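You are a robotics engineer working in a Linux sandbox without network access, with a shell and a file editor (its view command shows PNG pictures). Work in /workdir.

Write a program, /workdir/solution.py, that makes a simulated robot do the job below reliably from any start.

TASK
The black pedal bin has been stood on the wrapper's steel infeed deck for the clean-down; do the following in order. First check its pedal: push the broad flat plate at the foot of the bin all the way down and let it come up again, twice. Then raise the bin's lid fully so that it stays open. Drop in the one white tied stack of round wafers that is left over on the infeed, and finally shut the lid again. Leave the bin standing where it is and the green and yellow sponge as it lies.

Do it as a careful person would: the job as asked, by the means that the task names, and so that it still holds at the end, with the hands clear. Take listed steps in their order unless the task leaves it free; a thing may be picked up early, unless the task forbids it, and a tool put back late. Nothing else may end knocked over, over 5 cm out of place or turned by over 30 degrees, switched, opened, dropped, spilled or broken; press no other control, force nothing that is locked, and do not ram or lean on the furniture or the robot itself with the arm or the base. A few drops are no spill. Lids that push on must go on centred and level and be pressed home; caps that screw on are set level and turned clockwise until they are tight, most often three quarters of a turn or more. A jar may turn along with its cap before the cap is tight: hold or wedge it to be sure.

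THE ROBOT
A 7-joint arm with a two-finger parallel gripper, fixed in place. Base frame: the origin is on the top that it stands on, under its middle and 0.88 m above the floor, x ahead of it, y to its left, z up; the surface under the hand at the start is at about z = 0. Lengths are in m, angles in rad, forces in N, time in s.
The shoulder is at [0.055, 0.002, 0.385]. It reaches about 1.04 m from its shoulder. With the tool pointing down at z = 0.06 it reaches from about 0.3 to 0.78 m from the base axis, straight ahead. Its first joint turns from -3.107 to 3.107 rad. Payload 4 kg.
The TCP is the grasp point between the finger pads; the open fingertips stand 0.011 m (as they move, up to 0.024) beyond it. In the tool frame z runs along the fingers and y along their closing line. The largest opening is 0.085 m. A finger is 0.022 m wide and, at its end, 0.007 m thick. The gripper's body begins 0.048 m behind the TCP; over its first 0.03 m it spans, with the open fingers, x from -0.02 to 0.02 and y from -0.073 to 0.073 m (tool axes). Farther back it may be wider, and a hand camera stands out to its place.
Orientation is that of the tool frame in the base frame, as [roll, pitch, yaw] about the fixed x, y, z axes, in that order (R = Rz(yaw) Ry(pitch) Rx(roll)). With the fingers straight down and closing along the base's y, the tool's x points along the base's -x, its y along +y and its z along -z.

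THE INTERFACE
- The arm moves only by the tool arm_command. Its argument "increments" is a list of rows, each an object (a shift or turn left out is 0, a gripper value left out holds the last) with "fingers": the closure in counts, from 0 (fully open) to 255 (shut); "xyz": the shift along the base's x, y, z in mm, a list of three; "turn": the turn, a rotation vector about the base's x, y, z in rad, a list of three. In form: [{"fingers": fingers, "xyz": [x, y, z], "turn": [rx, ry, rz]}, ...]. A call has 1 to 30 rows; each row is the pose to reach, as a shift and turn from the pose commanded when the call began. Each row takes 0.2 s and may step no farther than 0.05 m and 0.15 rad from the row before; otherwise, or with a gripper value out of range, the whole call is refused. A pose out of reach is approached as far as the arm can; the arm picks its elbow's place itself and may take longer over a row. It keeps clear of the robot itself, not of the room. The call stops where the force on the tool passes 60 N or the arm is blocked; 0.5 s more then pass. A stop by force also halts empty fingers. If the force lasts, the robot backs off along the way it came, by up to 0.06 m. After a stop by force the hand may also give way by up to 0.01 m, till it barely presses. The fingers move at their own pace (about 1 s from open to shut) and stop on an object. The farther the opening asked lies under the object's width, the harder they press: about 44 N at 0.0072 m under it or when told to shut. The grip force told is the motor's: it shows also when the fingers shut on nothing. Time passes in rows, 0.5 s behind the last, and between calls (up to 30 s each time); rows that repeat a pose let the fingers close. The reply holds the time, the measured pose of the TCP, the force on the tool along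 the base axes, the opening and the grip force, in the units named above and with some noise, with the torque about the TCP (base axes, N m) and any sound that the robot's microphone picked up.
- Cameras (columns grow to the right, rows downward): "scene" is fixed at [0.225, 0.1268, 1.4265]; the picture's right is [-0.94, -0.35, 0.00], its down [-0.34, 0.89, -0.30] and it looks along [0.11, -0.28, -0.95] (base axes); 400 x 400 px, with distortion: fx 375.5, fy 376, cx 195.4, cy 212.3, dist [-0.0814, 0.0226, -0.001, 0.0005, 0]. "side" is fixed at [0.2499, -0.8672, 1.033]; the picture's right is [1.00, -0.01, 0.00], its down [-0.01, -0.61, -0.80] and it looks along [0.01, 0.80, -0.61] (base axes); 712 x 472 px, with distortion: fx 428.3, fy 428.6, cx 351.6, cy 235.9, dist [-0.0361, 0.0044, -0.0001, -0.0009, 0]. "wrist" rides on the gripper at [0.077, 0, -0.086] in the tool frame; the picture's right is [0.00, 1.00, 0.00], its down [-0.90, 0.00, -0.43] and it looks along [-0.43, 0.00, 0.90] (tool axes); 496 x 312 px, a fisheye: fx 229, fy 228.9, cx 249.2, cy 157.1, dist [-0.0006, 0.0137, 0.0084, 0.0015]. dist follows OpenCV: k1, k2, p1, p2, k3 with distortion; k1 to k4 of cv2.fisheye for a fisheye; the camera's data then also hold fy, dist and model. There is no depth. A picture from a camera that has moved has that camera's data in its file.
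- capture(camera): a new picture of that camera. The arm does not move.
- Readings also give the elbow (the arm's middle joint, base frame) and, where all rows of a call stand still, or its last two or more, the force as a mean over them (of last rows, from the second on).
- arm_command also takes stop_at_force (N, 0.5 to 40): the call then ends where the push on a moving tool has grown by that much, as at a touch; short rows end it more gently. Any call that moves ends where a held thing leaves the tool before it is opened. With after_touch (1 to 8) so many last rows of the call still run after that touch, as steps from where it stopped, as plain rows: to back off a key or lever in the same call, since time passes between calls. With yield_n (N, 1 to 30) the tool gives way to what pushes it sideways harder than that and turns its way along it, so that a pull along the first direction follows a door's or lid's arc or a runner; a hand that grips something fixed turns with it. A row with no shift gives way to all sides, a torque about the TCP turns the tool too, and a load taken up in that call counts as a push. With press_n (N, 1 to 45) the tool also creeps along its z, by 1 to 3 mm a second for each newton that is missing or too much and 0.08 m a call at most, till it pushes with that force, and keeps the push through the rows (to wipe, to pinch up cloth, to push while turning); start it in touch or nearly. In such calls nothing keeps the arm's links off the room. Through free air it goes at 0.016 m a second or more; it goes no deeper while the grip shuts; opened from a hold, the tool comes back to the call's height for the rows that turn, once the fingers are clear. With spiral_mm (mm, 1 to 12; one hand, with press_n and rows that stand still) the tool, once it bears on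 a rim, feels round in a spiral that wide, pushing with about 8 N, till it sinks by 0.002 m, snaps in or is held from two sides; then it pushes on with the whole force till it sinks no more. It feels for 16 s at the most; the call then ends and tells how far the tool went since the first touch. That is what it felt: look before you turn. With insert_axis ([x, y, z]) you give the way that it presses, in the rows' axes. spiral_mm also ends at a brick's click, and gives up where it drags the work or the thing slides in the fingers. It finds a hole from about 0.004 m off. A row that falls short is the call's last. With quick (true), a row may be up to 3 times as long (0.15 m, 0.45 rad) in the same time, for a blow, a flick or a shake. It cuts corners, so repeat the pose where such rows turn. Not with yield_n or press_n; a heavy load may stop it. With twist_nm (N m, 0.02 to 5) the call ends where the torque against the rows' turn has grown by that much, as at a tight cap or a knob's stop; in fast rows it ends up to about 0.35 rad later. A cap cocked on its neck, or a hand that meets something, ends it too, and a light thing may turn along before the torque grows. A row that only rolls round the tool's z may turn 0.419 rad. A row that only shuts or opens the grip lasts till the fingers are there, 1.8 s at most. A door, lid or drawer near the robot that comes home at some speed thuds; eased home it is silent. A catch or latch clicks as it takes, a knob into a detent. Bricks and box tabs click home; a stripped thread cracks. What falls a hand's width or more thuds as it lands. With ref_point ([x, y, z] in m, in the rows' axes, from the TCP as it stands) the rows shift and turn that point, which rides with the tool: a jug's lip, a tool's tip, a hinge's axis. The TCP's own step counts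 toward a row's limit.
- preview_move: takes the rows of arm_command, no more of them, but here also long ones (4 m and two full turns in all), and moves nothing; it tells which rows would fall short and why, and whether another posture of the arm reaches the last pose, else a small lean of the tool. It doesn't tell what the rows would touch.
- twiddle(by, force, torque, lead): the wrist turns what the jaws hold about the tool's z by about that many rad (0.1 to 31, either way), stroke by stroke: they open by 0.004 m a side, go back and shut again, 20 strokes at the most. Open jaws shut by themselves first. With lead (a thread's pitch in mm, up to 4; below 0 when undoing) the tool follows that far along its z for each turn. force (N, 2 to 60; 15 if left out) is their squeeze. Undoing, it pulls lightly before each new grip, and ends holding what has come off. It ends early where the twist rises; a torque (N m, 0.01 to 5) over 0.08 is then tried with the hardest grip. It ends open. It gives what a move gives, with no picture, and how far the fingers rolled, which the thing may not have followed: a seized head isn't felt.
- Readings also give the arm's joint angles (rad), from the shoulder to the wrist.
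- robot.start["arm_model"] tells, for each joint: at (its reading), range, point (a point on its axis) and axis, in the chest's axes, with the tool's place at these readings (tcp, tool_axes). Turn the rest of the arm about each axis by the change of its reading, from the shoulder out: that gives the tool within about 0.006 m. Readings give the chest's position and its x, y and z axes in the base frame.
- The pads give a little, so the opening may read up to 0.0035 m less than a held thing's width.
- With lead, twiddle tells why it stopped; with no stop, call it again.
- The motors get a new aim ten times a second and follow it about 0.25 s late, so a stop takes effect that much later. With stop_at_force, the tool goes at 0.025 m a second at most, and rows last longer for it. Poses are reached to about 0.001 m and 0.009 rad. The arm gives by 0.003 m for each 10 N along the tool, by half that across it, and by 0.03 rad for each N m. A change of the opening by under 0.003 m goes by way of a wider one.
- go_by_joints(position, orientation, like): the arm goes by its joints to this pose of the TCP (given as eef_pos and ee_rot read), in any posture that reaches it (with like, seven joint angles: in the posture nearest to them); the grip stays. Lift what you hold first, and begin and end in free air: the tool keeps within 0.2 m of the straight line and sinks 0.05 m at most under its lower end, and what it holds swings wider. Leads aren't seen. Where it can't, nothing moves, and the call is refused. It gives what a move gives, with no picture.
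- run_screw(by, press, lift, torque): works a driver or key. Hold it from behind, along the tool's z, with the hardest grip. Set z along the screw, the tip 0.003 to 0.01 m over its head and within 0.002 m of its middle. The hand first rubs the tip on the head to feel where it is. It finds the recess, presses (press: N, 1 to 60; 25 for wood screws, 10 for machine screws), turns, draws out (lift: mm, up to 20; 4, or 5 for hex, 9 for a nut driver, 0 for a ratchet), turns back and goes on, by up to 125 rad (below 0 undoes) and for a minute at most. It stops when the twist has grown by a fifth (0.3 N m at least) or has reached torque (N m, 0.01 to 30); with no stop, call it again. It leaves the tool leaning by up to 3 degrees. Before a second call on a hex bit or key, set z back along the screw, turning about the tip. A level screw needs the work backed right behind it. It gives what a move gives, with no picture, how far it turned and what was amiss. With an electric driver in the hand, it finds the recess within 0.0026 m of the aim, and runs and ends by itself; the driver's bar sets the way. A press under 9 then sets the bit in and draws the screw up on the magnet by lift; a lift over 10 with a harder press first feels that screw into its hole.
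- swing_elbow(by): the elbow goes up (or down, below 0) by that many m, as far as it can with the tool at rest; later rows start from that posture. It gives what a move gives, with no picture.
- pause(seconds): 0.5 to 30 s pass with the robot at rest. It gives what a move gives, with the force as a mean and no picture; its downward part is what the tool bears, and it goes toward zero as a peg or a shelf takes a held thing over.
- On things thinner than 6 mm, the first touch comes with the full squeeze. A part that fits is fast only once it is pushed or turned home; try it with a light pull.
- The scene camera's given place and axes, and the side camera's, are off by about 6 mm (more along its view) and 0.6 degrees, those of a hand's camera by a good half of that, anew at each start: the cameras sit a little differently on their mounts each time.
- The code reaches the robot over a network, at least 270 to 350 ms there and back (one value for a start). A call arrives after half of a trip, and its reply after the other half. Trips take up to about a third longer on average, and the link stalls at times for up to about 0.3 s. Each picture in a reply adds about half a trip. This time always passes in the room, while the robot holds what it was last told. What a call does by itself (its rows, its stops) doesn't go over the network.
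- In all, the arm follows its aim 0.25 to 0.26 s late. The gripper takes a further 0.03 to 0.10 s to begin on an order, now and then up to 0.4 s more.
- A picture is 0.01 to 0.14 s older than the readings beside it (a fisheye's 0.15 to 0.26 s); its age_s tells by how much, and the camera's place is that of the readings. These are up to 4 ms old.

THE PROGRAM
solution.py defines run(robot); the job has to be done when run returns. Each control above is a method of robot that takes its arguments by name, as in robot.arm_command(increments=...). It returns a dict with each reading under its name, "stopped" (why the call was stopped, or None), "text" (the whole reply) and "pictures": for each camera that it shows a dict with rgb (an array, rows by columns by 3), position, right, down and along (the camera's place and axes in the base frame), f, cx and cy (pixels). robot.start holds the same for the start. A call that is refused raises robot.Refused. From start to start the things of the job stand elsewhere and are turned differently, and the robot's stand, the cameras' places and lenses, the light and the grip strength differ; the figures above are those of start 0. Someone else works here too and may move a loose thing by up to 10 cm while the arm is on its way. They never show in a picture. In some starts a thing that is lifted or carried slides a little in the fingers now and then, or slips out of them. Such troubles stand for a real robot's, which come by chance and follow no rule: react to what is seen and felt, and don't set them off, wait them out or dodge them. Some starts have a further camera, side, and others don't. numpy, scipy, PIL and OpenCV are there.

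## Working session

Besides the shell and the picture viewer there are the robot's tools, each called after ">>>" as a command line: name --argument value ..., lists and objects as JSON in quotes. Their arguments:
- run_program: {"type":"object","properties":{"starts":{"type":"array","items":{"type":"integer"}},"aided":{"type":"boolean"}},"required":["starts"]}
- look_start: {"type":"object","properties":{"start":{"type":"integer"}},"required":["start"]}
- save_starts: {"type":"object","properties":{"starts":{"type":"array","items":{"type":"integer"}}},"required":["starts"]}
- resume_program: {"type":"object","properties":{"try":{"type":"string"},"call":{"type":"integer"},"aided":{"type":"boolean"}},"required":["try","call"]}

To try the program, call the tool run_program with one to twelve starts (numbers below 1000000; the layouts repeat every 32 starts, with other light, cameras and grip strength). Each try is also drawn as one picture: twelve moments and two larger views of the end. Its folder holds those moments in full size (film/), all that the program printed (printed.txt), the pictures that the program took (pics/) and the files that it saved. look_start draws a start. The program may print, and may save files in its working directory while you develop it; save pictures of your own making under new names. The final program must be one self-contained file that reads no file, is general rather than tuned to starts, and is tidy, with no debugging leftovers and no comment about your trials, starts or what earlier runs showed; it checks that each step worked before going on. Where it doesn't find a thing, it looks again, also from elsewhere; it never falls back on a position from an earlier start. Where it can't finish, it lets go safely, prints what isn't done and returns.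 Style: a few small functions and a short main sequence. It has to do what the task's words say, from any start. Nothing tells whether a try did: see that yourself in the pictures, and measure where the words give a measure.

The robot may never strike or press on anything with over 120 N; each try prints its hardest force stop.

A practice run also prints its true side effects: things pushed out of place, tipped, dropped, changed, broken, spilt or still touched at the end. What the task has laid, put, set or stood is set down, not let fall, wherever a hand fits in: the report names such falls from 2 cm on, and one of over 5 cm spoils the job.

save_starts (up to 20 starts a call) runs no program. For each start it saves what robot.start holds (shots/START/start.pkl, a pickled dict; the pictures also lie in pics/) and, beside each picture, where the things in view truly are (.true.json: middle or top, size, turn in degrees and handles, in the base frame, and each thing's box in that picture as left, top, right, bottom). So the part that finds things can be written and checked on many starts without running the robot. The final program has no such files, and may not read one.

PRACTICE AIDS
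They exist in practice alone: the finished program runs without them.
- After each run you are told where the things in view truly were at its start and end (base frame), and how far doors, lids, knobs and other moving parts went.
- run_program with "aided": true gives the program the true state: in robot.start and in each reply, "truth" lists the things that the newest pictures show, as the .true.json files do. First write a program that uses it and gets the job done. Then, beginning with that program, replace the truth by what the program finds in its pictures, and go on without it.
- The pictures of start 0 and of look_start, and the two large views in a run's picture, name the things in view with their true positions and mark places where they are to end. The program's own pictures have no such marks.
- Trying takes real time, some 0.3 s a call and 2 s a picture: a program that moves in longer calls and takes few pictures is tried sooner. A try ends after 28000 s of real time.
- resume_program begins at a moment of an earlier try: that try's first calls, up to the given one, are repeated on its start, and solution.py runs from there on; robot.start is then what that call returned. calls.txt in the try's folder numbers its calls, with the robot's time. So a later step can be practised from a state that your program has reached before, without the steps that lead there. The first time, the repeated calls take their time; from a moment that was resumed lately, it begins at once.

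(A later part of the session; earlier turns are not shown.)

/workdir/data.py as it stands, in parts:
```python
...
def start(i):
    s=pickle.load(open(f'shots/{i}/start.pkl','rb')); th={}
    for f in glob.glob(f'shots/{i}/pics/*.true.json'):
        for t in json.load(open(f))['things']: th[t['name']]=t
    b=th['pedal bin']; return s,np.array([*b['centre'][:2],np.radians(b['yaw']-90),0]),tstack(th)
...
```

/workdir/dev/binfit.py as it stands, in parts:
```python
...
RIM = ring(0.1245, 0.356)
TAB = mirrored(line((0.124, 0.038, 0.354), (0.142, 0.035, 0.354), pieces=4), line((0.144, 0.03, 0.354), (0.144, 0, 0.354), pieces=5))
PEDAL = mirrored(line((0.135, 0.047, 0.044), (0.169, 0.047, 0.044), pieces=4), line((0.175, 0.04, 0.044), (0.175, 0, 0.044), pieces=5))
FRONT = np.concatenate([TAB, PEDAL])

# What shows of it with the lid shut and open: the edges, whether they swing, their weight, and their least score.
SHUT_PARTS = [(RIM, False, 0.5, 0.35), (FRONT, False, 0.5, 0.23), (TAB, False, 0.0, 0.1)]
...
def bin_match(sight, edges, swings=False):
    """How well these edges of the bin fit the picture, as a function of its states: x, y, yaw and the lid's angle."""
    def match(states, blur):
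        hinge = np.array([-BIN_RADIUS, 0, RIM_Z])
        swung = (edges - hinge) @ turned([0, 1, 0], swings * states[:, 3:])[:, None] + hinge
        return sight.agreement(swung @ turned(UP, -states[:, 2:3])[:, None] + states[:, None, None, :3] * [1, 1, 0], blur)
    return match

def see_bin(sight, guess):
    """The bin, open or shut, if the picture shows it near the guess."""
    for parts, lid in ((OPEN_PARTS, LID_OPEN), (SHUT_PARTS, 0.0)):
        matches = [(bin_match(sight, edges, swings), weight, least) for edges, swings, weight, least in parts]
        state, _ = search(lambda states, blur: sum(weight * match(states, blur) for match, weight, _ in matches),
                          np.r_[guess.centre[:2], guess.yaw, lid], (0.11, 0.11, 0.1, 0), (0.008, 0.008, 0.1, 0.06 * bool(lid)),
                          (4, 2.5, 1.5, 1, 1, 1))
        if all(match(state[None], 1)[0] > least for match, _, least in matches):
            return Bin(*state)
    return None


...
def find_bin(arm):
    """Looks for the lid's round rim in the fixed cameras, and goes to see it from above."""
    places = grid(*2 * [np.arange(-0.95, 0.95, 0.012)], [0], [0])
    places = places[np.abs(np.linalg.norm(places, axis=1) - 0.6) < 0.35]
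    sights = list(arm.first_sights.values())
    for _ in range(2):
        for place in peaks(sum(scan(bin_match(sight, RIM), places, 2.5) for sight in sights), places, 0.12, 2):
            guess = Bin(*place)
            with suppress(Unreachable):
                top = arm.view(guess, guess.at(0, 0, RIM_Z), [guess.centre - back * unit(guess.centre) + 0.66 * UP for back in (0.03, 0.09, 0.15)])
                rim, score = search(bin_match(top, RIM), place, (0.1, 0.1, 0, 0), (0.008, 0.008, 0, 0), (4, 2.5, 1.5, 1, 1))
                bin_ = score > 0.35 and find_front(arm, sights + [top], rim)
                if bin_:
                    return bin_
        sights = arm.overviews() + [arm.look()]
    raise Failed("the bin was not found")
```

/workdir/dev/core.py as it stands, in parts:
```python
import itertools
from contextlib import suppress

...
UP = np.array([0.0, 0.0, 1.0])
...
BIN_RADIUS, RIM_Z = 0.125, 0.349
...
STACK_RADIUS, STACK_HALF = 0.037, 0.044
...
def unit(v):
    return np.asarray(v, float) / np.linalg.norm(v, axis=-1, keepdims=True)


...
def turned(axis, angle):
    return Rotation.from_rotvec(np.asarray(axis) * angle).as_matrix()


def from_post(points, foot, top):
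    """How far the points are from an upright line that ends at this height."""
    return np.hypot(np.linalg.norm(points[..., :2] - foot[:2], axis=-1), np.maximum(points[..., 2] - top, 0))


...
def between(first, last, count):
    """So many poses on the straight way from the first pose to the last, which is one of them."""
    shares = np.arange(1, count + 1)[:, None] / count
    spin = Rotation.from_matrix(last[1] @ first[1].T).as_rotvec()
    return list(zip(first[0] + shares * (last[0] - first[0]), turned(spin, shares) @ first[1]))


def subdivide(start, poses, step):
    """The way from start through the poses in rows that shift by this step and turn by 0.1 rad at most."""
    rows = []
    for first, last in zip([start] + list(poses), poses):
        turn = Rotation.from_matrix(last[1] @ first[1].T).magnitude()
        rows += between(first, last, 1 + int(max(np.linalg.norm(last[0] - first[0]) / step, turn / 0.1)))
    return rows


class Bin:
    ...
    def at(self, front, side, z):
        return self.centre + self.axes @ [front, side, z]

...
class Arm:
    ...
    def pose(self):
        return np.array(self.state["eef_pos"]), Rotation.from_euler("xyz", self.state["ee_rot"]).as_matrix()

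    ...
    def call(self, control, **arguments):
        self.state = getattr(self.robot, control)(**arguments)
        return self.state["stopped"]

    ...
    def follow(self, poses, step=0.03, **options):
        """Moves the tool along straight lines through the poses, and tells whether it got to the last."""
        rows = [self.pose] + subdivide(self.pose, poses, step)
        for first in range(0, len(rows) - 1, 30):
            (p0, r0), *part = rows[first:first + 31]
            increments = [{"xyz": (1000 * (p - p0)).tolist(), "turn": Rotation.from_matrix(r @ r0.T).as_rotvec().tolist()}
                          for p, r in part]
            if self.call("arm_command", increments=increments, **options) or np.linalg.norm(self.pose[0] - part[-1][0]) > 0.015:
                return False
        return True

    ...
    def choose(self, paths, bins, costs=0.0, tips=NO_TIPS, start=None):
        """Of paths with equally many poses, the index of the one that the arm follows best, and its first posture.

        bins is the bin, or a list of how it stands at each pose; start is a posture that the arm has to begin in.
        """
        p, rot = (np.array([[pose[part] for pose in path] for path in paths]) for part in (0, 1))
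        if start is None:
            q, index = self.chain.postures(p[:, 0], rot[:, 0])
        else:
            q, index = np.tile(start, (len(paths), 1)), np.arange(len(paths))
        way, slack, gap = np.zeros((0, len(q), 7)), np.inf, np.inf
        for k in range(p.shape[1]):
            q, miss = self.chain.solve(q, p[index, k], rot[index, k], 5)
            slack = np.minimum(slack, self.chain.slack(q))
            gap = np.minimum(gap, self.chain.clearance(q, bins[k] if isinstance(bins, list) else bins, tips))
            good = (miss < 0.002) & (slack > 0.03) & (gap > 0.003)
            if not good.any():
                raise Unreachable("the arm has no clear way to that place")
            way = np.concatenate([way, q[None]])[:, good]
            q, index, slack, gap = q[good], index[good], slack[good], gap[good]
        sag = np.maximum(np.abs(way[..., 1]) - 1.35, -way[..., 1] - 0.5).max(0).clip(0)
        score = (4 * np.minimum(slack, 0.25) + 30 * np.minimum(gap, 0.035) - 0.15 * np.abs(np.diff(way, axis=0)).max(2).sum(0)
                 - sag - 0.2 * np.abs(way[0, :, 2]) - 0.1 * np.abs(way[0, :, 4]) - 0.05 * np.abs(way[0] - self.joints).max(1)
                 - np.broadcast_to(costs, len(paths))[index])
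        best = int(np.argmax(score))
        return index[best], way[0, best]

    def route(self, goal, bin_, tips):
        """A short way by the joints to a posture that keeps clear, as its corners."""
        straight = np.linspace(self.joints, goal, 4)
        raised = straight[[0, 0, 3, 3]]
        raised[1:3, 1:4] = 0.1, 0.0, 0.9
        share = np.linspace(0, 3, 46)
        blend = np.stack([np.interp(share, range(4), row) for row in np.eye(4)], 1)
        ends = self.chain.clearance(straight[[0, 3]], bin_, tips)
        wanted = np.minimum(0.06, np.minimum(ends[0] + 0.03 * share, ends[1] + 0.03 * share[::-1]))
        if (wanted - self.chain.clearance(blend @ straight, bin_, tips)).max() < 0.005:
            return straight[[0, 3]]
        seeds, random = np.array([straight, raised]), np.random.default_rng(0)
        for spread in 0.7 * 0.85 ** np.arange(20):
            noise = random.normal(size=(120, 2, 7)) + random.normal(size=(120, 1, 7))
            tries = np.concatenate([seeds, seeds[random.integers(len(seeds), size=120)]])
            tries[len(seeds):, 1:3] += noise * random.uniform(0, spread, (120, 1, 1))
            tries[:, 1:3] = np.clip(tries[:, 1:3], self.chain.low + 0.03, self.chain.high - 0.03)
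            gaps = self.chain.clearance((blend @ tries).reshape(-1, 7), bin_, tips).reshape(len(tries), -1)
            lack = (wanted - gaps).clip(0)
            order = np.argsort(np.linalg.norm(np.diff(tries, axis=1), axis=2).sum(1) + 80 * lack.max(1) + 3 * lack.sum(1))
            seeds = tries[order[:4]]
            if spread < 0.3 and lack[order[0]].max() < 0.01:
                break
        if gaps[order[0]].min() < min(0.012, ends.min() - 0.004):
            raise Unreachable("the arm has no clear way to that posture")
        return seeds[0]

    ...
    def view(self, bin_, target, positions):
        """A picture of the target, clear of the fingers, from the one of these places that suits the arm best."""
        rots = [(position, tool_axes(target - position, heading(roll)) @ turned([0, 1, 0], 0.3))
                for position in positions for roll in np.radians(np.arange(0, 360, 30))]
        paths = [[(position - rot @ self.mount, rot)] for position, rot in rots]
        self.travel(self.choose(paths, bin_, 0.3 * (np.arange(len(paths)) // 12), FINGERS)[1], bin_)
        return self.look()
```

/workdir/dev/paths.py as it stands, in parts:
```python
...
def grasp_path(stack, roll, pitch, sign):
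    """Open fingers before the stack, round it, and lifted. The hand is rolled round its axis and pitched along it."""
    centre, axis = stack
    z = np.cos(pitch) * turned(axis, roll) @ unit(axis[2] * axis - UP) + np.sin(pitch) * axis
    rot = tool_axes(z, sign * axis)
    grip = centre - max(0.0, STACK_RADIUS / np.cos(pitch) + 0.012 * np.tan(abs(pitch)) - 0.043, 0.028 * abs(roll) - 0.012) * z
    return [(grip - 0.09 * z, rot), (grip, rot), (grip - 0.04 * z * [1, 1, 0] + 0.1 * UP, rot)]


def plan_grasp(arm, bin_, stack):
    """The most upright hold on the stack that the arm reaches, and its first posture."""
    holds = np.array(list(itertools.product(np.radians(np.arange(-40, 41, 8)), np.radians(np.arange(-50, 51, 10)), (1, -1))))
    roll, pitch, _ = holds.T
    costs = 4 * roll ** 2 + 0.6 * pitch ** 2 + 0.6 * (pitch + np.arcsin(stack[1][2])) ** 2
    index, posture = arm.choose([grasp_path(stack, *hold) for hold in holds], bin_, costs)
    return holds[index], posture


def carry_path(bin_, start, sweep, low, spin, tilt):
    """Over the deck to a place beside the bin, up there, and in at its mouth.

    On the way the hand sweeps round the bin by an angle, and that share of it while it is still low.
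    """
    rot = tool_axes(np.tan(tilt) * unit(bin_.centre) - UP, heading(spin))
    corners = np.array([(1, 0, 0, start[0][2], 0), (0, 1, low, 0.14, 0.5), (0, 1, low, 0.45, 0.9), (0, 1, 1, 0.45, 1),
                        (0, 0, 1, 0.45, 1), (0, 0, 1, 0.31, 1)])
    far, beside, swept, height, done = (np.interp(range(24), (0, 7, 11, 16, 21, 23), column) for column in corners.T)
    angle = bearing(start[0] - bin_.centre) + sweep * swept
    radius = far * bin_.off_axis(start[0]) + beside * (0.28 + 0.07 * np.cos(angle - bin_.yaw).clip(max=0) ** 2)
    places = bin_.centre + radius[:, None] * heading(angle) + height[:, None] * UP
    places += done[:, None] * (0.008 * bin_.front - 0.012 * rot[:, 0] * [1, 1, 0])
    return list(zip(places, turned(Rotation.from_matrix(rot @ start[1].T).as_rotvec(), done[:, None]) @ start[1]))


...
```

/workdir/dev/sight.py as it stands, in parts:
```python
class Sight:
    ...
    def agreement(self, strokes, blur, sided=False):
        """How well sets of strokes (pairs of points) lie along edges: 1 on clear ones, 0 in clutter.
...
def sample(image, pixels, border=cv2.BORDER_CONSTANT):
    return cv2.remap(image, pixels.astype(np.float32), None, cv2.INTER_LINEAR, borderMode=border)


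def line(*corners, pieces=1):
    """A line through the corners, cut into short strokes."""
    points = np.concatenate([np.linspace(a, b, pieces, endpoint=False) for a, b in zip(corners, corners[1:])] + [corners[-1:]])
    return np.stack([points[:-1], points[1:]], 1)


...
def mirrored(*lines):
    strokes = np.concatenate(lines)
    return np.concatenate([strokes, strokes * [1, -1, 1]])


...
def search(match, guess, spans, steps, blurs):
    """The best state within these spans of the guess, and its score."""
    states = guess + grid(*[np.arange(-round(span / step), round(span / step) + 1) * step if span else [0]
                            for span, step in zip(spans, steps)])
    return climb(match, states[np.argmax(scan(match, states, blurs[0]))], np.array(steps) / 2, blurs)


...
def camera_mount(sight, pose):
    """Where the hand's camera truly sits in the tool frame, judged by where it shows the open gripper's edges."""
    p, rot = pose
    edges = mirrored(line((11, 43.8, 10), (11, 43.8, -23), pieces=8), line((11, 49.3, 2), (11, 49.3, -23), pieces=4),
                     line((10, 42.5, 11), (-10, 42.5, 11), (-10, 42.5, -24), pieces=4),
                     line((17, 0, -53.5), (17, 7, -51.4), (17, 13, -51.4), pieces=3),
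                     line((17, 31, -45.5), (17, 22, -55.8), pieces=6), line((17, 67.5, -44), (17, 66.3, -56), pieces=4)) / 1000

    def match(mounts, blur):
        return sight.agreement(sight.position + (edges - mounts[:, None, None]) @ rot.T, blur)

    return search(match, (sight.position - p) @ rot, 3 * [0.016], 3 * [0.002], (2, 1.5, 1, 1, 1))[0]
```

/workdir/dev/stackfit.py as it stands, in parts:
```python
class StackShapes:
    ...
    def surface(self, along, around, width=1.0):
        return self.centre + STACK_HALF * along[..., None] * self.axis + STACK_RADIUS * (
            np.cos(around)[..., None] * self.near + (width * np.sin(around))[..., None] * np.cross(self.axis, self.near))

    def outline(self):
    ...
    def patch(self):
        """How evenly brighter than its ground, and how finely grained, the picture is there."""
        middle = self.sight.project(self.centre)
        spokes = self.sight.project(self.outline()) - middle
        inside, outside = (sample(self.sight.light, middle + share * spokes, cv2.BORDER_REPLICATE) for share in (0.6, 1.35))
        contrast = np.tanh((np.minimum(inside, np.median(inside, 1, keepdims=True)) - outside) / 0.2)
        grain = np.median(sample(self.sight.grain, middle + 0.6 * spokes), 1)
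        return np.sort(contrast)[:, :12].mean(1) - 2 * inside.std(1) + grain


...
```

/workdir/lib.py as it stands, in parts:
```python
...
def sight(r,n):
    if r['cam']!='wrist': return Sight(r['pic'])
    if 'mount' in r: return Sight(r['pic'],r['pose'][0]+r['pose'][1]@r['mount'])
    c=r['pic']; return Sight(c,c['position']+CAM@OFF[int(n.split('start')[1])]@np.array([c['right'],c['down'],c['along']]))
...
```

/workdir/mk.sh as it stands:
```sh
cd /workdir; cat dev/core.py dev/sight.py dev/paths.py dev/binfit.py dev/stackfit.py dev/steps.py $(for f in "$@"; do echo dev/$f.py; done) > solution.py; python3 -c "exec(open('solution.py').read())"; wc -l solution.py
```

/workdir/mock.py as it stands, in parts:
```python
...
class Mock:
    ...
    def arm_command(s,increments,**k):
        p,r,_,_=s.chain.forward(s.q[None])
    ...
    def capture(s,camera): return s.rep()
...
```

```bash
cd /workdir && cp -r dev /tmp/dev_bak && python - <<'E'
def rep(f,*pairs):
    s=open(f).read()
    for a,b in pairs:
        assert s.count(a)==1,(f,a)
        s=s.replace(a,b)
    open(f,'w').write(s)
rep('dev/core.py',
('''import itertools
from contextlib''','''"""Checks a pedal bin's pedal twice, raises its lid, drops in the stack of wafers and shuts the lid again.

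The bin and the stack are found by fitting their shapes to the cameras' pictures; every step is checked by sight or feel.
"""
import itertools
from contextlib'''),
('''            increments = [{"xyz": (1000 * (p - p0)).tolist(), "turn": Rotation.from_matrix(r @ r0.T).as_rotvec().tolist()}
                          for p, r in part]
            if self.call("arm_command", increments=increments, **options) or np.linalg.norm(self.pose[0] - part[-1][0]) > 0.015:
                return False
''','''            increments = [{"xyz": (1000 * (p - p0)).tolist(), "turn": turn_between(r0, r).tolist()} for p, r in part]
            stopped = self.call("arm_command", increments=increments, **options)
            if stopped or np.linalg.norm(self.pose[0] - part[-1][0]) > 0.015:
                return False
'''),
('''def from_post(''','''def turn_between(first, last):
    return Rotation.from_matrix(last @ first.T).as_rotvec()


def from_post('''),
('''    spin = Rotation.from_matrix(last[1] @ first[1].T).as_rotvec()
''','''    spin = turn_between(first[1], last[1])
'''),
('''        turn = Rotation.from_matrix(last[1] @ first[1].T).magnitude()
''','''        turn = np.linalg.norm(turn_between(first[1], last[1]))
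'''),
('''        score = (4 * np.minimum(slack, 0.25) + 30 * np.minimum(gap, 0.035) - 0.15 * np.abs(np.diff(way, axis=0)).max(2).sum(0)
                 - sag - 0.2 * np.abs(way[0, :, 2]) - 0.1 * np.abs(way[0, :, 4]) - 0.05 * np.abs(way[0] - self.joints).max(1)
                 - np.broadcast_to(costs, len(paths))[index])
        best = int(np.argmax(score))
''','''        twist = 0.2 * np.abs(way[0, :, 2]) + 0.1 * np.abs(way[0, :, 4])
        motion = 0.15 * np.abs(np.diff(way, axis=0)).max(2).sum(0) + 0.05 * np.abs(way[0] - self.joints).max(1)
        room = 4 * np.minimum(slack, 0.25) + 30 * np.minimum(gap, 0.035)
        best = int(np.argmax(room - sag - twist - motion - np.broadcast_to(costs, len(paths))[index]))
'''),
('''            order = np.argsort(np.linalg.norm(np.diff(tries, axis=1), axis=2).sum(1) + 80 * lack.max(1) + 3 * lack.sum(1))
''','''            length = np.linalg.norm(np.diff(tries, axis=1), axis=2).sum(1)
            order = np.argsort(length + 80 * lack.max(1) + 3 * lack.sum(1))
'''))
rep('dev/core.py',("every step is checked by sight or feel","each step is checked by sight or feel"))
rep('dev/sight.py',
('''    points = np.concatenate([np.linspace(a, b, pieces, endpoint=False) for a, b in zip(corners, corners[1:])] + [corners[-1:]])
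''','''    parts = [np.linspace(a, b, pieces, endpoint=False) for a, b in zip(corners, corners[1:])]
    points = np.concatenate(parts + [corners[-1:]])
'''),
('''                     line((17, 31, -45.5), (17, 22, -55.8), pieces=6), line((17, 67.5, -44), (17, 66.3, -56), pieces=4)) / 1000
''','''                     line((17, 31, -45.5), (17, 22, -55.8), pieces=6),
                     line((17, 67.5, -44), (17, 66.3, -56), pieces=4)) / 1000
'''))
rep('dev/paths.py',
('''    grip = centre - max(0.0, STACK_RADIUS / np.cos(pitch) + 0.012 * np.tan(abs(pitch)) - 0.043, 0.028 * abs(roll) - 0.012) * z
''','''    short = max(0.0, STACK_RADIUS / np.cos(pitch) + 0.012 * np.tan(abs(pitch)) - 0.043, 0.028 * abs(roll) - 0.012)
    grip = centre - short * z
'''),
('''    holds = np.array(list(itertools.product(np.radians(np.arange(-40, 41, 8)), np.radians(np.arange(-50, 51, 10)), (1, -1))))
''','''    holds = np.array(list(itertools.product(np.radians(range(-40, 41, 8)), np.radians(range(-50, 51, 10)), (1, -1))))
'''),
('''turned(Rotation.from_matrix(rot @ start[1].T).as_rotvec(), done[:, None])''','''turned(turn_between(start[1], rot), done[:, None])'''))
rep('dev/binfit.py',
('''TAB = mirrored(line((0.124, 0.038, 0.354), (0.142, 0.035, 0.354), pieces=4), line((0.144, 0.03, 0.354), (0.144, 0, 0.354), pieces=5))
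PEDAL = mirrored(line((0.135, 0.047, 0.044), (0.169, 0.047, 0.044), pieces=4), line((0.175, 0.04, 0.044), (0.175, 0, 0.044), pieces=5))
''','''TAB = mirrored(line((0.124, 0.038, 0.354), (0.142, 0.035, 0.354), pieces=4),
               line((0.144, 0.03, 0.354), (0.144, 0, 0.354), pieces=5))
PEDAL = mirrored(line((0.135, 0.047, 0.044), (0.169, 0.047, 0.044), pieces=4),
                 line((0.175, 0.04, 0.044), (0.175, 0, 0.044), pieces=5))
'''),
('''        return sight.agreement(swung @ turned(UP, -states[:, 2:3])[:, None] + states[:, None, None, :3] * [1, 1, 0], blur)
''','''        placed = swung @ turned(UP, -states[:, 2:3])[:, None] + states[:, None, None, :3] * [1, 1, 0]
        return sight.agreement(placed, blur)
'''),
('''                          np.r_[guess.centre[:2], guess.yaw, lid], (0.11, 0.11, 0.1, 0), (0.008, 0.008, 0.1, 0.06 * bool(lid)),
                          (4, 2.5, 1.5, 1, 1, 1))
''','''                          np.r_[guess.centre[:2], guess.yaw, lid], (0.11, 0.11, 0.1, 0),
                          (0.008, 0.008, 0.1, 0.06 * bool(lid)), (4, 2.5, 1.5, 1, 1, 1))
'''),
('''                top = arm.view(guess, guess.at(0, 0, RIM_Z), [guess.centre - back * unit(guess.centre) + 0.66 * UP for back in (0.03, 0.09, 0.15)])
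                rim, score = search(bin_match(top, RIM), place, (0.1, 0.1, 0, 0), (0.008, 0.008, 0, 0), (4, 2.5, 1.5, 1, 1))
''','''                above = [guess.centre - back * unit(guess.centre) + 0.66 * UP for back in (0.03, 0.09, 0.15)]
                top = arm.view(guess, guess.at(0, 0, RIM_Z), above)
                rim, score = search(bin_match(top, RIM), place, (0.1, 0.1, 0, 0), (0.008, 0.008, 0, 0),
                                    (4, 2.5, 1.5, 1, 1))
'''))
rep('dev/stackfit.py',
('''        return self.centre + STACK_HALF * along[..., None] * self.axis + STACK_RADIUS * (
            np.cos(around)[..., None] * self.near + (width * np.sin(around))[..., None] * np.cross(self.axis, self.near))
''','''        along, around = along[..., None], around[..., None]
        outward = np.cos(around) * self.near + width * np.sin(around) * np.cross(self.axis, self.near)
        return self.centre + STACK_HALF * along * self.axis + STACK_RADIUS * outward
'''),
('''        inside, outside = (sample(self.sight.light, middle + share * spokes, cv2.BORDER_REPLICATE) for share in (0.6, 1.35))
''','''        inside, outside = (sample(self.sight.light, middle + share * spokes, cv2.BORDER_REPLICATE)
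                           for share in (0.6, 1.35))
'''))
E
sh mk.sh; awk 'length>120{print FILENAME":"FNR": "length}' solution.py; python - <<'E'
import ast,re
src=open('/workdir/solution.py').read(); t=ast.parse(src)
names=[n.name for n in ast.walk(t) if isinstance(n,(ast.FunctionDef,ast.ClassDef))]+[x.id for n in t.body if isinstance(n,ast.Assign) for x in ast.walk(n.targets[0]) if isinstance(x,ast.Name)]
print([n for n in names if len(re.findall(r'\b'+n+r'\b',src))<2])
E
sed -n 1,30p solution.py; sh mk.sh dbg
```

```text
932 solution.py
['run']
"""Checks a pedal bin's pedal twice, raises its lid, drops in the stack of wafers and shuts the lid again.

The bin and the stack are found by fitting their shapes to the cameras' pictures; each step is checked by sight or feel.
"""
import itertools
from contextlib import suppress

import cv2
import numpy as np
from scipy.spatial.transform import Rotation

UP = np.array([0.0, 0.0, 1.0])
WIDE = 0.085
BIN_RADIUS, RIM_Z = 0.125, 0.349
LID_OPEN = np.radians(94)
STACK_RADIUS, STACK_HALF = 0.037, 0.044
# The height of the infeed's guide rails, and that at which a stack on its end is gripped, clear of them.
RAIL_Z, STANDING_GRIP = 0.045, 0.064

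# Spheres round the hand in the tool frame (x, y, z, radius), and the post that the robot's stand carries.
HAND = np.array([
    [0, 0.05, -0.065, 0.028], [0, -0.05, -0.065, 0.028], [0, 0, -0.105, 0.045],
    [0.08, 0, -0.1, 0.022], [-0.045, 0, -0.103, 0.025],
    [0.055, 0.03, -0.155, 0.025], [0.055, -0.03, -0.155, 0.025],
    [0, 0, -0.16, 0.042], [0, 0, -0.21, 0.042], [0, 0, -0.26, 0.05], [0, 0, -0.31, 0.06]])
FINGERS = np.array([[0, 0.045, 0, 0.018], [0, -0.045, 0, 0.018], [0, 0, 0.008, 0.018]])
LOAD = np.array([[0, 0, 0.003, 0.06]])
NO_TIPS = np.zeros((0, 4))
MAST, MAST_HEAD = np.array([-0.072, 0.168, 0.85]), np.array([-0.015, 0.165, 0.845])

991 solution.py
```

>>> run_program --starts '[40,41,42,43,45,46,47,48]' --aided true

```text
start 40: the program ran to its end; ended at 252 s after 89 calls; force stops 0; side effects: none; picture: runs/023_start40/film.png
truly, at the start (base frame, m): pedal middle [0.657, -0.08, 0.039], turned to -0.0 degrees (shut 0.0, open 6.0); pedal bin lid middle [0.714, 0.058, 0.363], turned to -0.0 degrees (shut 0.0, open 94.0); long tied wafer stack middle [0.586, 0.519, 0.037], turned -31.0 degrees; pedal bin middle [0.714, 0.059, 0.173], turned -22.0 degrees
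truly, at the end (base frame, m): pedal middle [0.658, -0.08, 0.039], turned to -0.0 degrees (shut 0.0, open 6.0); pedal bin lid middle [0.714, 0.058, 0.363], turned to -0.0 degrees (shut 0.0, open 94.0); long tied wafer stack middle [0.732, 0.058, 0.062], turned -2.0 degrees; pedal bin middle [0.714, 0.059, 0.173], turned -22.0 degrees
truly, parts that move: pedal turns from 0 (shut) to 6 (open) degrees: -0 at the start, -0 to 6.4 on the way, -0 at the end; pedal bin lid turns from 0 (shut) to 94 (open) degrees: -0 at the start, -0 to 94 on the way, -0 at the end; sliding guide rail slides from 0 (shut) to 30 (open) mm: 0 at the start, 0 to 0 on the way, 0 at the end; chain pusher slides from -104 (shut) to 4 (open) mm: -0 at the start, -0 to -0 on the way, -0 at the end; chain carrier slides from -578 (shut) to 1534 (open) mm: 0 at the start, 0 to 0 on the way, 0 at the end; chain carrier slides from -793 (shut) to 1320 (open) mm: 0 at the start, 0 to 0 on the way, 0 at the end; chain carrier slides from -363 (shut) to 1749 (open) mm: 0 at the start, 0 to 0 on the way, 0 at the end; chain carrier slides from -1008 (shut) to 1104 (open) mm: 0 at the start, 0 to 0 on the way, 0 at the end
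picks 1 rolls 0 swings 2 presses 2 see_bin 5 see_stack 1 lost 0 thuds 4 refused 0 [1.3 1.  0.5 1.1] [1.9 1.7 0.  2.5]

start 41: the program ran to its end; ended at 314 s after 104 calls; force stops 0; side effects: none; picture: runs/023_start41/film.png
truly, at the start (base frame, m): pedal middle [0.412, -0.136, 0.039], turned to -0.0 degrees (shut 0.0, open 6.0); pedal bin lid middle [0.452, -0.28, 0.363], turned to -0.0 degrees (shut 0.0, open 94.0); long tied wafer stack middle [0.18, -0.776, 0.037], turned 144.0 degrees; pedal bin middle [0.452, -0.281, 0.173], turned -164.0 degrees
truly, at the end (base frame, m): pedal middle [0.41, -0.138, 0.039], turned to -0.0 degrees (shut 0.0, open 6.0); pedal bin lid middle [0.451, -0.281, 0.363], turned to -0.0 degrees (shut 0.0, open 94.0); long tied wafer stack middle [0.496, -0.294, 0.062], turned -20.0 degrees; pedal bin middle [0.451, -0.282, 0.173], turned -164.0 degrees
truly, parts that move: pedal turns from 0 (shut) to 6 (open) degrees: -0 at the start, -0 to 6.4 on the way, -0 at the end; pedal bin lid turns from 0 (shut) to 94 (open) degrees: -0 at the start, -0 to 94 on the way, -0 at the end; sliding guide rail slides from 0 (shut) to 30 (open) mm: 0 at the start, 0 to 0 on the way, 0 at the end; chain pusher slides from -104 (shut) to 4 (open) mm: -0 at the start, -0 to -0 on the way, -0 at the end
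picks 1 rolls 0 swings 2 presses 2 see_bin 5 see_stack 2 lost 0 thuds 3 refused 0 [1.  1.2 0.7 0.1] [1.4 1.3 1.  0.9]

start 42: the program ran to its end; ended at 242 s after 88 calls; force stops 0; side effects: none; picture: runs/023_start42/film.png
truly, at the start (base frame, m): pedal middle [0.656, -0.147, 0.039], turned to -0.0 degrees (shut 0.0, open 6.0); pedal bin lid middle [0.649, 0.002, 0.363], turned to -0.0 degrees (shut 0.0, open 94.0); long tied wafer stack middle [0.495, 0.576, 0.037], turned 151.0 degrees; pedal bin middle [0.649, 0.003, 0.173], turned 3.0 degrees
truly, at the end (base frame, m): pedal middle [0.656, -0.147, 0.039], turned to -0.0 degrees (shut 0.0, open 6.0); pedal bin lid middle [0.649, 0.002, 0.363], turned to -0.0 degrees (shut 0.0, open 94.0); long tied wafer stack middle [0.63, -0.002, 0.062], turned -177.0 degrees; pedal bin middle [0.649, 0.003, 0.173], turned 3.0 degrees
truly, parts that move: pedal turns from 0 (shut) to 6 (open) degrees: -0 at the start, -0 to 6.4 on the way, -0 at the end; pedal bin lid turns from 0 (shut) to 94 (open) degrees: -0 at the start, -0 to 94 on the way, -0 at the end; chain pusher slides from -104 (shut) to 4 (open) mm: -0 at the start, -0 to -0 on the way, -0 at the end; chain carrier slides from -578 (shut) to 1534 (open) mm: 0 at the start, 0 to 0 on the way, 0 at the end; chain carrier slides from -793 (shut) to 1320 (open) mm: 0 at the start, 0 to 0 on the way, 0 at the end; sliding guide rail slides from 0 (shut) to 30 (open) mm: 0 at the start, 0 to 0 on the way, 0 at the end; chain carrier slides from -1008 (shut) to 1104 (open) mm: 0 at the start, 0 to 0 on the way, 0 at the end; crumb drawer slides from 0 (shut) to 380 (open) mm: 0 at the start, 0 to 0 on the way, 0 at the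 end
picks 1 rolls 0 swings 2 presses 2 see_bin 5 see_stack 1 lost 0 thuds 4 refused 0 [1.1 0.5 0.4 0.2] [0.8 0.9 0.  1.3]

start 43: the program ran to its end; ended at 277 s after 95 calls; force stops 0; side effects: none; picture: runs/023_start43/film.png
truly, at the start (base frame, m): pedal middle [0.445, -0.073, 0.039], turned to -0.0 degrees (shut 0.0, open 6.0); pedal bin lid middle [0.549, 0.033, 0.363], turned to -0.0 degrees (shut 0.0, open 94.0); long tied wafer stack middle [0.398, 0.596, 0.037], turned 147.0 degrees; pedal bin middle [0.55, 0.034, 0.173], turned -45.0 degrees
truly, at the end (base frame, m): pedal middle [0.445, -0.073, 0.039], turned to -0.0 degrees (shut 0.0, open 6.0); pedal bin lid middle [0.549, 0.033, 0.363], turned to -0.0 degrees (shut 0.0, open 94.0); long tied wafer stack middle [0.554, 0.022, 0.062], turned 144.0 degrees; pedal bin middle [0.55, 0.034, 0.173], turned -45.0 degrees
truly, parts that move: pedal turns from 0 (shut) to 6 (open) degrees: -0 at the start, -0 to 6.4 on the way, -0 at the end; pedal bin lid turns from 0 (shut) to 94 (open) degrees: -0 at the start, -0 to 94 on the way, -0 at the end; sliding guide rail slides from 0 (shut) to 30 (open) mm: 0 at the start, 0 to 0 on the way, 0 at the end; chain pusher slides from -104 (shut) to 4 (open) mm: -0 at the start, -0 to -0 on the way, -0 at the end
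picks 1 rolls 0 swings 2 presses 2 see_bin 5 see_stack 1 lost 0 thuds 4 refused 0 [1.8 2.5 0.7 0.1] [0.9 0.2 3.2 0.9]

start 45: the program ran to its end; ended at 263 s after 90 calls; force stops 0; side effects: none; picture: runs/023_start45/film.png
truly, at the start (base frame, m): pedal middle [0.535, -0.08, 0.039], turned to -0.0 degrees (shut 0.0, open 6.0); pedal bin lid middle [0.527, 0.069, 0.363], turned to -0.0 degrees (shut 0.0, open 94.0); long tied wafer stack middle [0.378, 0.612, 0.037], turned 82.0 degrees; pedal bin middle [0.527, 0.07, 0.173], turned 3.0 degrees
truly, at the end (base frame, m): pedal middle [0.536, -0.08, 0.039], turned to -0.0 degrees (shut 0.0, open 6.0); pedal bin lid middle [0.527, 0.069, 0.363], turned to -0.0 degrees (shut 0.0, open 94.0); long tied wafer stack middle [0.53, 0.052, 0.062], turned 82.0 degrees; pedal bin middle [0.527, 0.07, 0.173], turned 3.0 degrees
truly, parts that move: pedal turns from 0 (shut) to 6 (open) degrees: -0 at the start, -0 to 6.4 on the way, -0 at the end; pedal bin lid turns from 0 (shut) to 94 (open) degrees: -0 at the start, -0 to 94 on the way, -0 at the end; sliding guide rail slides from 0 (shut) to 30 (open) mm: 0 at the start, 0 to 0 on the way, 0 at the end; chain pusher slides from -104 (shut) to 4 (open) mm: -0 at the start, -0 to -0 on the way, -0 at the end; chain carrier slides from -1008 (shut) to 1104 (open) mm: 0 at the start, 0 to 0 on the way, 0 at the end
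picks 1 rolls 0 swings 2 presses 2 see_bin 5 see_stack 1 lost 0 thuds 3 refused 0 [2.7 1.4 0.4 0.9] [2.  0.7 0.1 1.2]

start 46: the program ran to its end; ended at 278 s after 95 calls; force stops 0; side effects: none; picture: runs/023_start46/film.png
truly, at the start (base frame, m): pedal middle [0.549, -0.186, 0.039], turned to -0.0 degrees (shut 0.0, open 6.0); pedal bin lid middle [0.499, -0.326, 0.363], turned to -0.0 degrees (shut 0.0, open 94.0); long tied wafer stack middle [0.151, -0.812, 0.037], turned 45.0 degrees; pedal bin middle [0.499, -0.327, 0.173], turned 160.0 degrees
truly, at the end (base frame, m): pedal middle [0.549, -0.186, 0.039], turned to -0.0 degrees (shut 0.0, open 6.0); pedal bin lid middle [0.499, -0.326, 0.363], turned to -0.0 degrees (shut 0.0, open 94.0); long tied wafer stack middle [0.471, -0.293, 0.062], turned 137.0 degrees; pedal bin middle [0.499, -0.327, 0.173], turned 160.0 degrees
truly, parts that move: pedal turns from 0 (shut) to 6 (open) degrees: -0 at the start, -0 to 6.4 on the way, -0 at the end; pedal bin lid turns from 0 (shut) to 94 (open) degrees: -0 at the start, -0 to 94 on the way, -0 at the end; chain pusher slides from -104 (shut) to 4 (open) mm: -0 at the start, -0 to -0 on the way, -0 at the end; sliding guide rail slides from 0 (shut) to 30 (open) mm: 0 at the start, 0 to 0 on the way, 0 at the end
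picks 1 rolls 0 swings 2 presses 2 see_bin 5 see_stack 1 lost 0 thuds 3 refused 0 [1.5 2.2 0.6 0.3] [0.3 2.3 0.8 1.4]

start 47: the program ran to its end; ended at 271 s after 95 calls; force stops 0; side effects: none; picture: runs/023_start47/film.png
truly, at the start (base frame, m): pedal middle [0.548, -0.017, 0.039], turned to -0.0 degrees (shut 0.0, open 6.0); pedal bin lid middle [0.541, 0.132, 0.363], turned to -0.0 degrees (shut 0.0, open 94.0); long tied wafer stack middle [0.225, 0.607, 0.037], turned 45.0 degrees; pedal bin middle [0.541, 0.133, 0.173], turned 3.0 degrees
truly, at the end (base frame, m): pedal middle [0.549, -0.017, 0.039], turned to -0.0 degrees (shut 0.0, open 6.0); pedal bin lid middle [0.541, 0.132, 0.363], turned to -0.0 degrees (shut 0.0, open 94.0); long tied wafer stack middle [0.532, 0.114, 0.062], turned 40.0 degrees; pedal bin middle [0.541, 0.133, 0.173], turned 3.0 degrees
truly, parts that move: pedal turns from 0 (shut) to 6 (open) degrees: -0 at the start, -0 to 6.4 on the way, -0 at the end; pedal bin lid turns from 0 (shut) to 94 (open) degrees: -0 at the start, -0 to 94 on the way, -0 at the end; sliding guide rail slides from 0 (shut) to 30 (open) mm: 0 at the start, 0 to 0 on the way, 0 at the end; chain pusher slides from -104 (shut) to 4 (open) mm: -0 at the start, -0 to -0 on the way, -0 at the end; chain carrier slides from -578 (shut) to 1534 (open) mm: 0 at the start, 0 to 0 on the way, 0 at the end; chain carrier slides from -675 (shut) to 1438 (open) mm: 0 at the start, 0 to 0 on the way, 0 at the end; chain carrier slides from -460 (shut) to 1653 (open) mm: 0 at the start, 0 to 0 on the way, 0 at the end; chain carrier slides from -793 (shut) to 1320 (open) mm: 0 at the start, 0 to 0 on the way, 0 at the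 end
picks 1 rolls 0 swings 2 presses 2 see_bin 5 see_stack 1 lost 0 thuds 3 refused 0 [1.5 1.5 1.1 0.2] [0.1 0.4 0.1 2.1]

start 48: the program ran to its end; ended at 279 s after 94 calls; force stops 0; side effects: none; picture: runs/023_start48/film.png
truly, at the start (base frame, m): pedal middle [0.343, 0.39, 0.039], turned to -0.0 degrees (shut 0.0, open 6.0); pedal bin lid middle [0.483, 0.44, 0.363], turned to -0.0 degrees (shut 0.0, open 94.0); long tied wafer stack middle [0.88, 0.171, 0.037], turned 39.0 degrees; pedal bin middle [0.484, 0.441, 0.173], turned -70.0 degrees
truly, at the end (base frame, m): pedal middle [0.343, 0.39, 0.039], turned to -0.0 degrees (shut 0.0, open 6.0); pedal bin lid middle [0.484, 0.44, 0.363], turned to -0.0 degrees (shut 0.0, open 94.0); long tied wafer stack middle [0.517, 0.417, 0.062], turned 175.0 degrees; pedal bin middle [0.485, 0.441, 0.173], turned -70.0 degrees
truly, parts that move: pedal turns from 0 (shut) to 6 (open) degrees: -0 at the start, -0 to 6.4 on the way, -0 at the end; pedal bin lid turns from 0 (shut) to 94 (open) degrees: -0 at the start, -0 to 94 on the way, -0 at the end; chain pusher slides from -104 (shut) to 4 (open) mm: -0 at the start, -0 to -0 on the way, -0 at the end; sliding guide rail slides from 0 (shut) to 30 (open) mm: 0 at the start, 0 to 0 on the way, 0 at the end; chain carrier slides from -793 (shut) to 1320 (open) mm: 0 at the start, 0 to 0 on the way, 0 at the end; chain carrier slides from -890 (shut) to 1223 (open) mm: 0 at the start, 0 to 0 on the way, 0 at the end; chain carrier slides from -1008 (shut) to 1104 (open) mm: 0 at the start, 0 to 0 on the way, 0 at the end
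picks 1 rolls 0 swings 2 presses 2 see_bin 5 see_stack 1 lost 0 thuds 3 refused 0 [1.2 1.3 0.8 0.3] [1.8 0.3 1.3 1.5]
```

```bash
cd /workdir && for n in 40 42 43; do echo; echo "## $n"; grep -n -B1 -E "thud" runs/023_start$n/log.txt | sed 's/ q \[[^]]*\]//' | cut -c1-190; done; echo; sed 's/ q \[[^]]*\]//' runs/023_start40/log.txt | grep -A9 -m1 "== press_pedal" | cut -c1-200; grep -h -o '"pedal bin lid"[^}]*}' -r runs/023_start40/*.json 2>/dev/null | head -2; ls runs/023_start40
```

```text
## 40
29-arm_co t 48.7 p [0.6491, -0.098, 0.0689] F [-1.2, 0.1, 9.8]  gap 0.0 17.2   
30:arm_co t 49.8 p [0.6458, -0.0965, 0.0778] F [0.4, 0.6, 0.2]  gap 0.0 18.0  thud 
--
36-arm_co t 66.8 p [0.6494, -0.098, 0.066] F [-2.5, -0.3, 9.4]  gap 0.0 16.9   
37:arm_co t 70.9 p [0.6492, -0.0981, 0.0701] F [-0.1, 0.3, 9.4]  gap 0.0 16.8  thud 
--
117-arm_co t 190.6 p [0.6981, 0.0541, 0.3093] F [0.1, 0.3, -0.3]  gap 0.0742 24.0   
118:arm_co t 191.8 p [0.698, 0.0545, 0.3095] F [-0.1, -0.9, -0.5]  gap 0.0854 0.0  thud 
--
146-arm_co t 231.0 p [0.6501, -0.08, 0.3766] F [0.9, 0.0, -1.6]  gap 0.034 0.4   
147:arm_co t 237.3 p [0.6511, -0.0827, 0.3621] F [-0.5, 0.0, -0.6]  gap 0.0336 0.0  thud 

## 42
29-arm_co t 45.5 p [0.6577, -0.1685, 0.0689] F [0.4, -3.5, 10.3]  gap 0.0 32.4   
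30:arm_co t 46.5 p [0.6545, -0.1637, 0.0763] F [-0.6, -0.2, -0.1]  gap 0.0 34.0  thud 
--
37-arm_co t 67.0 p [0.6568, -0.1676, 0.0693] F [-3.9, -0.5, 10.3]  gap 0.0 32.2   
38:arm_co t 68.0 p [0.656, -0.1645, 0.077] F [0.2, 1.2, 0.3]  gap 0.0 34.0  thud 
--
117-arm_co t 186.0 p [0.6374, -0.0051, 0.3103] F [-0.2, -0.3, -0.3]  gap 0.0747 41.3   
118:arm_co t 187.2 p [0.6374, -0.0052, 0.3101] F [-0.7, -0.9, 1.1]  gap 0.0852 0.0  thud 
--
145-arm_co t 221.3 p [0.6406, -0.1517, 0.3775] F [-0.8, -1.2, -1.8]  gap 0.0337 0.7   
146:arm_co t 227.8 p [0.6406, -0.153, 0.3618] F [1.1, -0.2, 0.3]  gap 0.0337 0.1  thud 

## 43
35-arm_co t 63.6 p [0.4343, -0.0925, 0.068] F [-0.8, -0.8, 10.1]  gap 0.0 19.5   
36:arm_co t 64.8 p [0.4332, -0.0915, 0.0788] F [0.9, 0.1, 0.0]  gap 0.0 19.2  thud 
--
43-arm_co t 86.1 p [0.4341, -0.0934, 0.0685] F [-3.6, -0.6, 10.3]  gap 0.0 18.7   
44:arm_co t 87.3 p [0.4346, -0.0917, 0.0774] F [-0.3, -0.7, -0.3]  gap 0.0 19.4  thud 
--
124-arm_co t 214.2 p [0.5537, 0.0226, 0.31] F [-0.2, -0.2, -1.1]  gap 0.0743 23.3   
125:arm_co t 215.4 p [0.5538, 0.0224, 0.3104] F [-0.4, 0.1, -0.8]  gap 0.0853 0.0  thud 
--
152-arm_co t 257.8 p [0.4478, -0.0695, 0.3847] F [0.2, -0.5, -0.2]  gap 0.0466 0.2   
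153:arm_co t 264.4 p [0.4466, -0.0698, 0.3671] F [1.4, 0.1, 0.4]  gap 0.0466 0.2  thud 

== press_pedal
arm_co t 29.8 p [0.6481, -0.0992, 0.0819] F [-1.3, -0.4, 0.4]  gap 0.0 18.3   
arm_co t 34.7 p [0.6474, -0.0978, 0.0405] F [-0.9, 0.0, 3.9]  gap 0.0 17.2 stopped in row 20: the force on the tool chan click 
arm_co t 38.8 p [0.6491, -0.098, 0.0598] F [-2.6, -0.3, 8.9]  gap 0.0 17.0   
arm_co t 45.7 p [0.649, -0.0977, 0.0672] F [-1.2, -2.4, 10.3]  gap 0.0 17.0   
arm_co t 48.7 p [0.6491, -0.098, 0.0689] F [-1.2, 0.1, 9.8]  gap 0.0 17.2   
arm_co t 49.8 p [0.6458, -0.0965, 0.0778] F [0.4, 0.6, 0.2]  gap 0.0 18.0  thud 
=> press_pedal True
== press_pedal
arm_co t 50.9 p [0.6481, -0.0977, 0.0822] F [-0.1, 0.5, -0.7]  gap 0.0 18.4   
calls.txt
film
film.png
log.txt
pics
printed.txt
rec.pkl
solution.py
```

```bash
cd /workdir && tail -12 runs/023_start42/calls.txt | cut -c1-200; sed 's/ q \[[^]]*\]//' runs/023_start42/log.txt | tail -24 | cut -c1-200; cat > /tmp/exp.py <<'E'
import numpy as np
def run(robot):
    for k in range(14):
        r=robot.arm_command(increments=[{"xyz":[0,0,-0.6]},{"xyz":[0,0,-1.2]}])
        p=robot.capture(camera='wrist')
        print(r['eef_pos'],r['ft_force'],r.get('heard'),[t['now'] for t in p['truth'] if 'lid' in t['name']])
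E
cp /tmp/exp.py solution.py
```

```text
77 211.8 s arm_command
78 214.7 s arm_command
79 221.3 s arm_command
80 227.8 s arm_command
81 229.0 s arm_command
82 231.2 s arm_command
83 233.0 s arm_command
84 236.1 s go_by_joints
85 237.8 s go_by_joints
86 240.1 s go_by_joints
87 241.5 s pause
88 241.8 s capture
=> plan_fork (array([-35., -40.]), array([0., 0.]))
arm_co t 204.5 p [0.6028, -0.0212, 0.46] F [0.2, -0.9, 0.4]  gap 0.0337 0.0   
go_by_ t 206.9 p [0.6633, -0.0874, 0.6416] F [0.7, 0.0, 0.2]  gap 0.0337 0.1   
go_by_ t 209.3 p [0.6109, 0.181, 0.7729] F [0.0, 0.2, 0.8]  gap 0.0337 0.0   
go_by_ t 210.7 p [0.5914, 0.1677, 0.666] F [-0.8, 0.6, 0.9]  gap 0.0337 0.2   
arm_co t 211.8 p [0.5921, 0.1484, 0.6682] F [0.1, -0.1, 0.2]  gap 0.0337 0.0   
arm_co t 214.7 p [0.6247, 0.1484, 0.6294] F [-0.4, 0.0, 0.2]  gap 0.0337 0.0   
arm_co t 221.3 p [0.6406, -0.1517, 0.3775] F [-0.8, -1.2, -1.8]  gap 0.0337 0.7   
arm_co t 227.8 p [0.6406, -0.153, 0.3618] F [1.1, -0.2, 0.3]  gap 0.0337 0.1  thud 
arm_co t 229.0 p [0.6405, -0.1527, 0.3603] F [0.5, -0.5, -0.1]  gap 0.0337 0.0   
arm_co t 231.2 p [0.6138, -0.1962, 0.3562] F [0.3, 0.6, -0.6]  gap 0.0337 0.2   
arm_co t 233.0 p [0.6137, -0.1963, 0.356] F [0.9, -0.3, 0.4]  gap 0.0851 0.0   
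=> swing_lid [array([0.6489, 0.0041]), array([-87.4,   0. ])]
== look_at_bin
go_by_ t 236.1 p [0.594, -0.2497, 0.5473] F [-0.2, 0.5, 0.6]  gap 0.0851 0.1   
go_by_ t 237.8 p [0.6004, -0.1546, 0.5195] F [-0.1, -0.1, -0.6]  gap 0.0851 0.2   
go_by_ t 240.1 p [0.6138, -0.1241, 0.5198] F [-0.1, 0.1, 0.4]  gap 0.0851 0.1   
pause t 241.5 p [0.6137, -0.1242, 0.5197] F [-0.1, 0.0, 0.1]  gap 0.0851 0.1   
  pic 9 wrist {'n lid': -0.0, 'stack': [0.63, -0.002, 0.062], ' rail': 0.0}
== see_bin
=> climb (array([ 0.646,  0.028, -1.546,  1.533]), np.float64(0.23))
=> climb (array([ 0.65 ,  0.004, -1.534,  0.   ]), np.float64(0.7))
=> see_bin [array([0.6495, 0.0037]), array([-87.9,   0. ]), 'err', array([-0.7,  0.5, -0.4,  0. ])]
=> look_at_bin [array([0.6495, 0.0037]), array([-87.9,   0. ])]
```

>>> resume_program --try "runs/023_start42" --call 79 --aided true

```text
start 42: the program ran to its end; ended at 245 s after 28 calls; force stops 0; side effects: none; picture: runs/024_start42/film.png
truly, at the start (base frame, m): pedal middle [0.656, -0.147, 0.039], turned to -0.0 degrees (shut 0.0, open 6.0); pedal bin lid middle [0.649, 0.002, 0.363], turned to -0.0 degrees (shut 0.0, open 94.0); long tied wafer stack middle [0.495, 0.576, 0.037], turned 151.0 degrees; pedal bin middle [0.649, 0.003, 0.173], turned 3.0 degrees
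truly, at the end (base frame, m): pedal middle [0.656, -0.147, 0.039], turned to -0.0 degrees (shut 0.0, open 6.0); pedal bin lid middle [0.649, 0.002, 0.363], turned to -0.0 degrees (shut 0.0, open 94.0); long tied wafer stack middle [0.63, -0.002, 0.062], turned -177.0 degrees; pedal bin middle [0.649, 0.003, 0.173], turned 3.0 degrees
truly, parts that move: pedal turns from 0 (shut) to 6 (open) degrees: -0 at the start, -0 to 6.4 on the way, -0 at the end; pedal bin lid turns from 0 (shut) to 94 (open) degrees: -0 at the start, -0 to 94 on the way, -0 at the end; chain pusher slides from -104 (shut) to 4 (open) mm: -0 at the start, -0 to -0 on the way, -0 at the end; chain carrier slides from -578 (shut) to 1534 (open) mm: 0 at the start, 0 to 0 on the way, 0 at the end; chain carrier slides from -793 (shut) to 1320 (open) mm: 0 at the start, 0 to 0 on the way, 0 at the end; sliding guide rail slides from 0 (shut) to 30 (open) mm: 0 at the start, 0 to 0 on the way, 0 at the end; chain carrier slides from -1008 (shut) to 1104 (open) mm: 0 at the start, 0 to 0 on the way, 0 at the end; crumb drawer slides from 0 (shut) to 380 (open) mm: 0 at the start, 0 to 0 on the way, 0 at the end
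[0.6405, -0.1514, 0.3762] [1.0, 0.4, -1.4] None [1.6]
[0.6406, -0.1516, 0.3748] [-1.2, -0.3, -0.9] None [1.4]
[0.6407, -0.1517, 0.3737] [-0.3, 0.6, -1.0] None [1.1]
[0.6406, -0.1517, 0.3724] [0.1, -0.3, -1.7] None [0.8]
[0.6405, -0.1515, 0.3709] [-0.4, -0.7, -1.8] None [0.6]
[0.6407, -0.1517, 0.3697] [0.3, -0.5, -1.7] None [0.3]
[0.6406, -0.1517, 0.3687] [-0.1, -0.1, -1.3] None [0.0]
[0.6406, -0.1517, 0.3686] [0.0, -0.9, -0.9] None [-0.0]
[0.6404, -0.1515, 0.3665] [0.6, -0.1, 0.7] None [-0.0]
[0.6406, -0.1515, 0.3653] [0.5, 0.6, -0.4] None [-0.0]
[0.6405, -0.1517, 0.3645] [-1.1, -0.3, 0.4] None [-0.0]
[0.6405, -0.1517, 0.3634] [0.0, -0.3, -0.1] None [-0.0]
[0.6407, -0.1517, 0.3625] [0.0, -0.5, 0.0] None [-0.0]
[0.6406, -0.1518, 0.3612] [0.1, -1.0, -0.1] None [-0.0]
```

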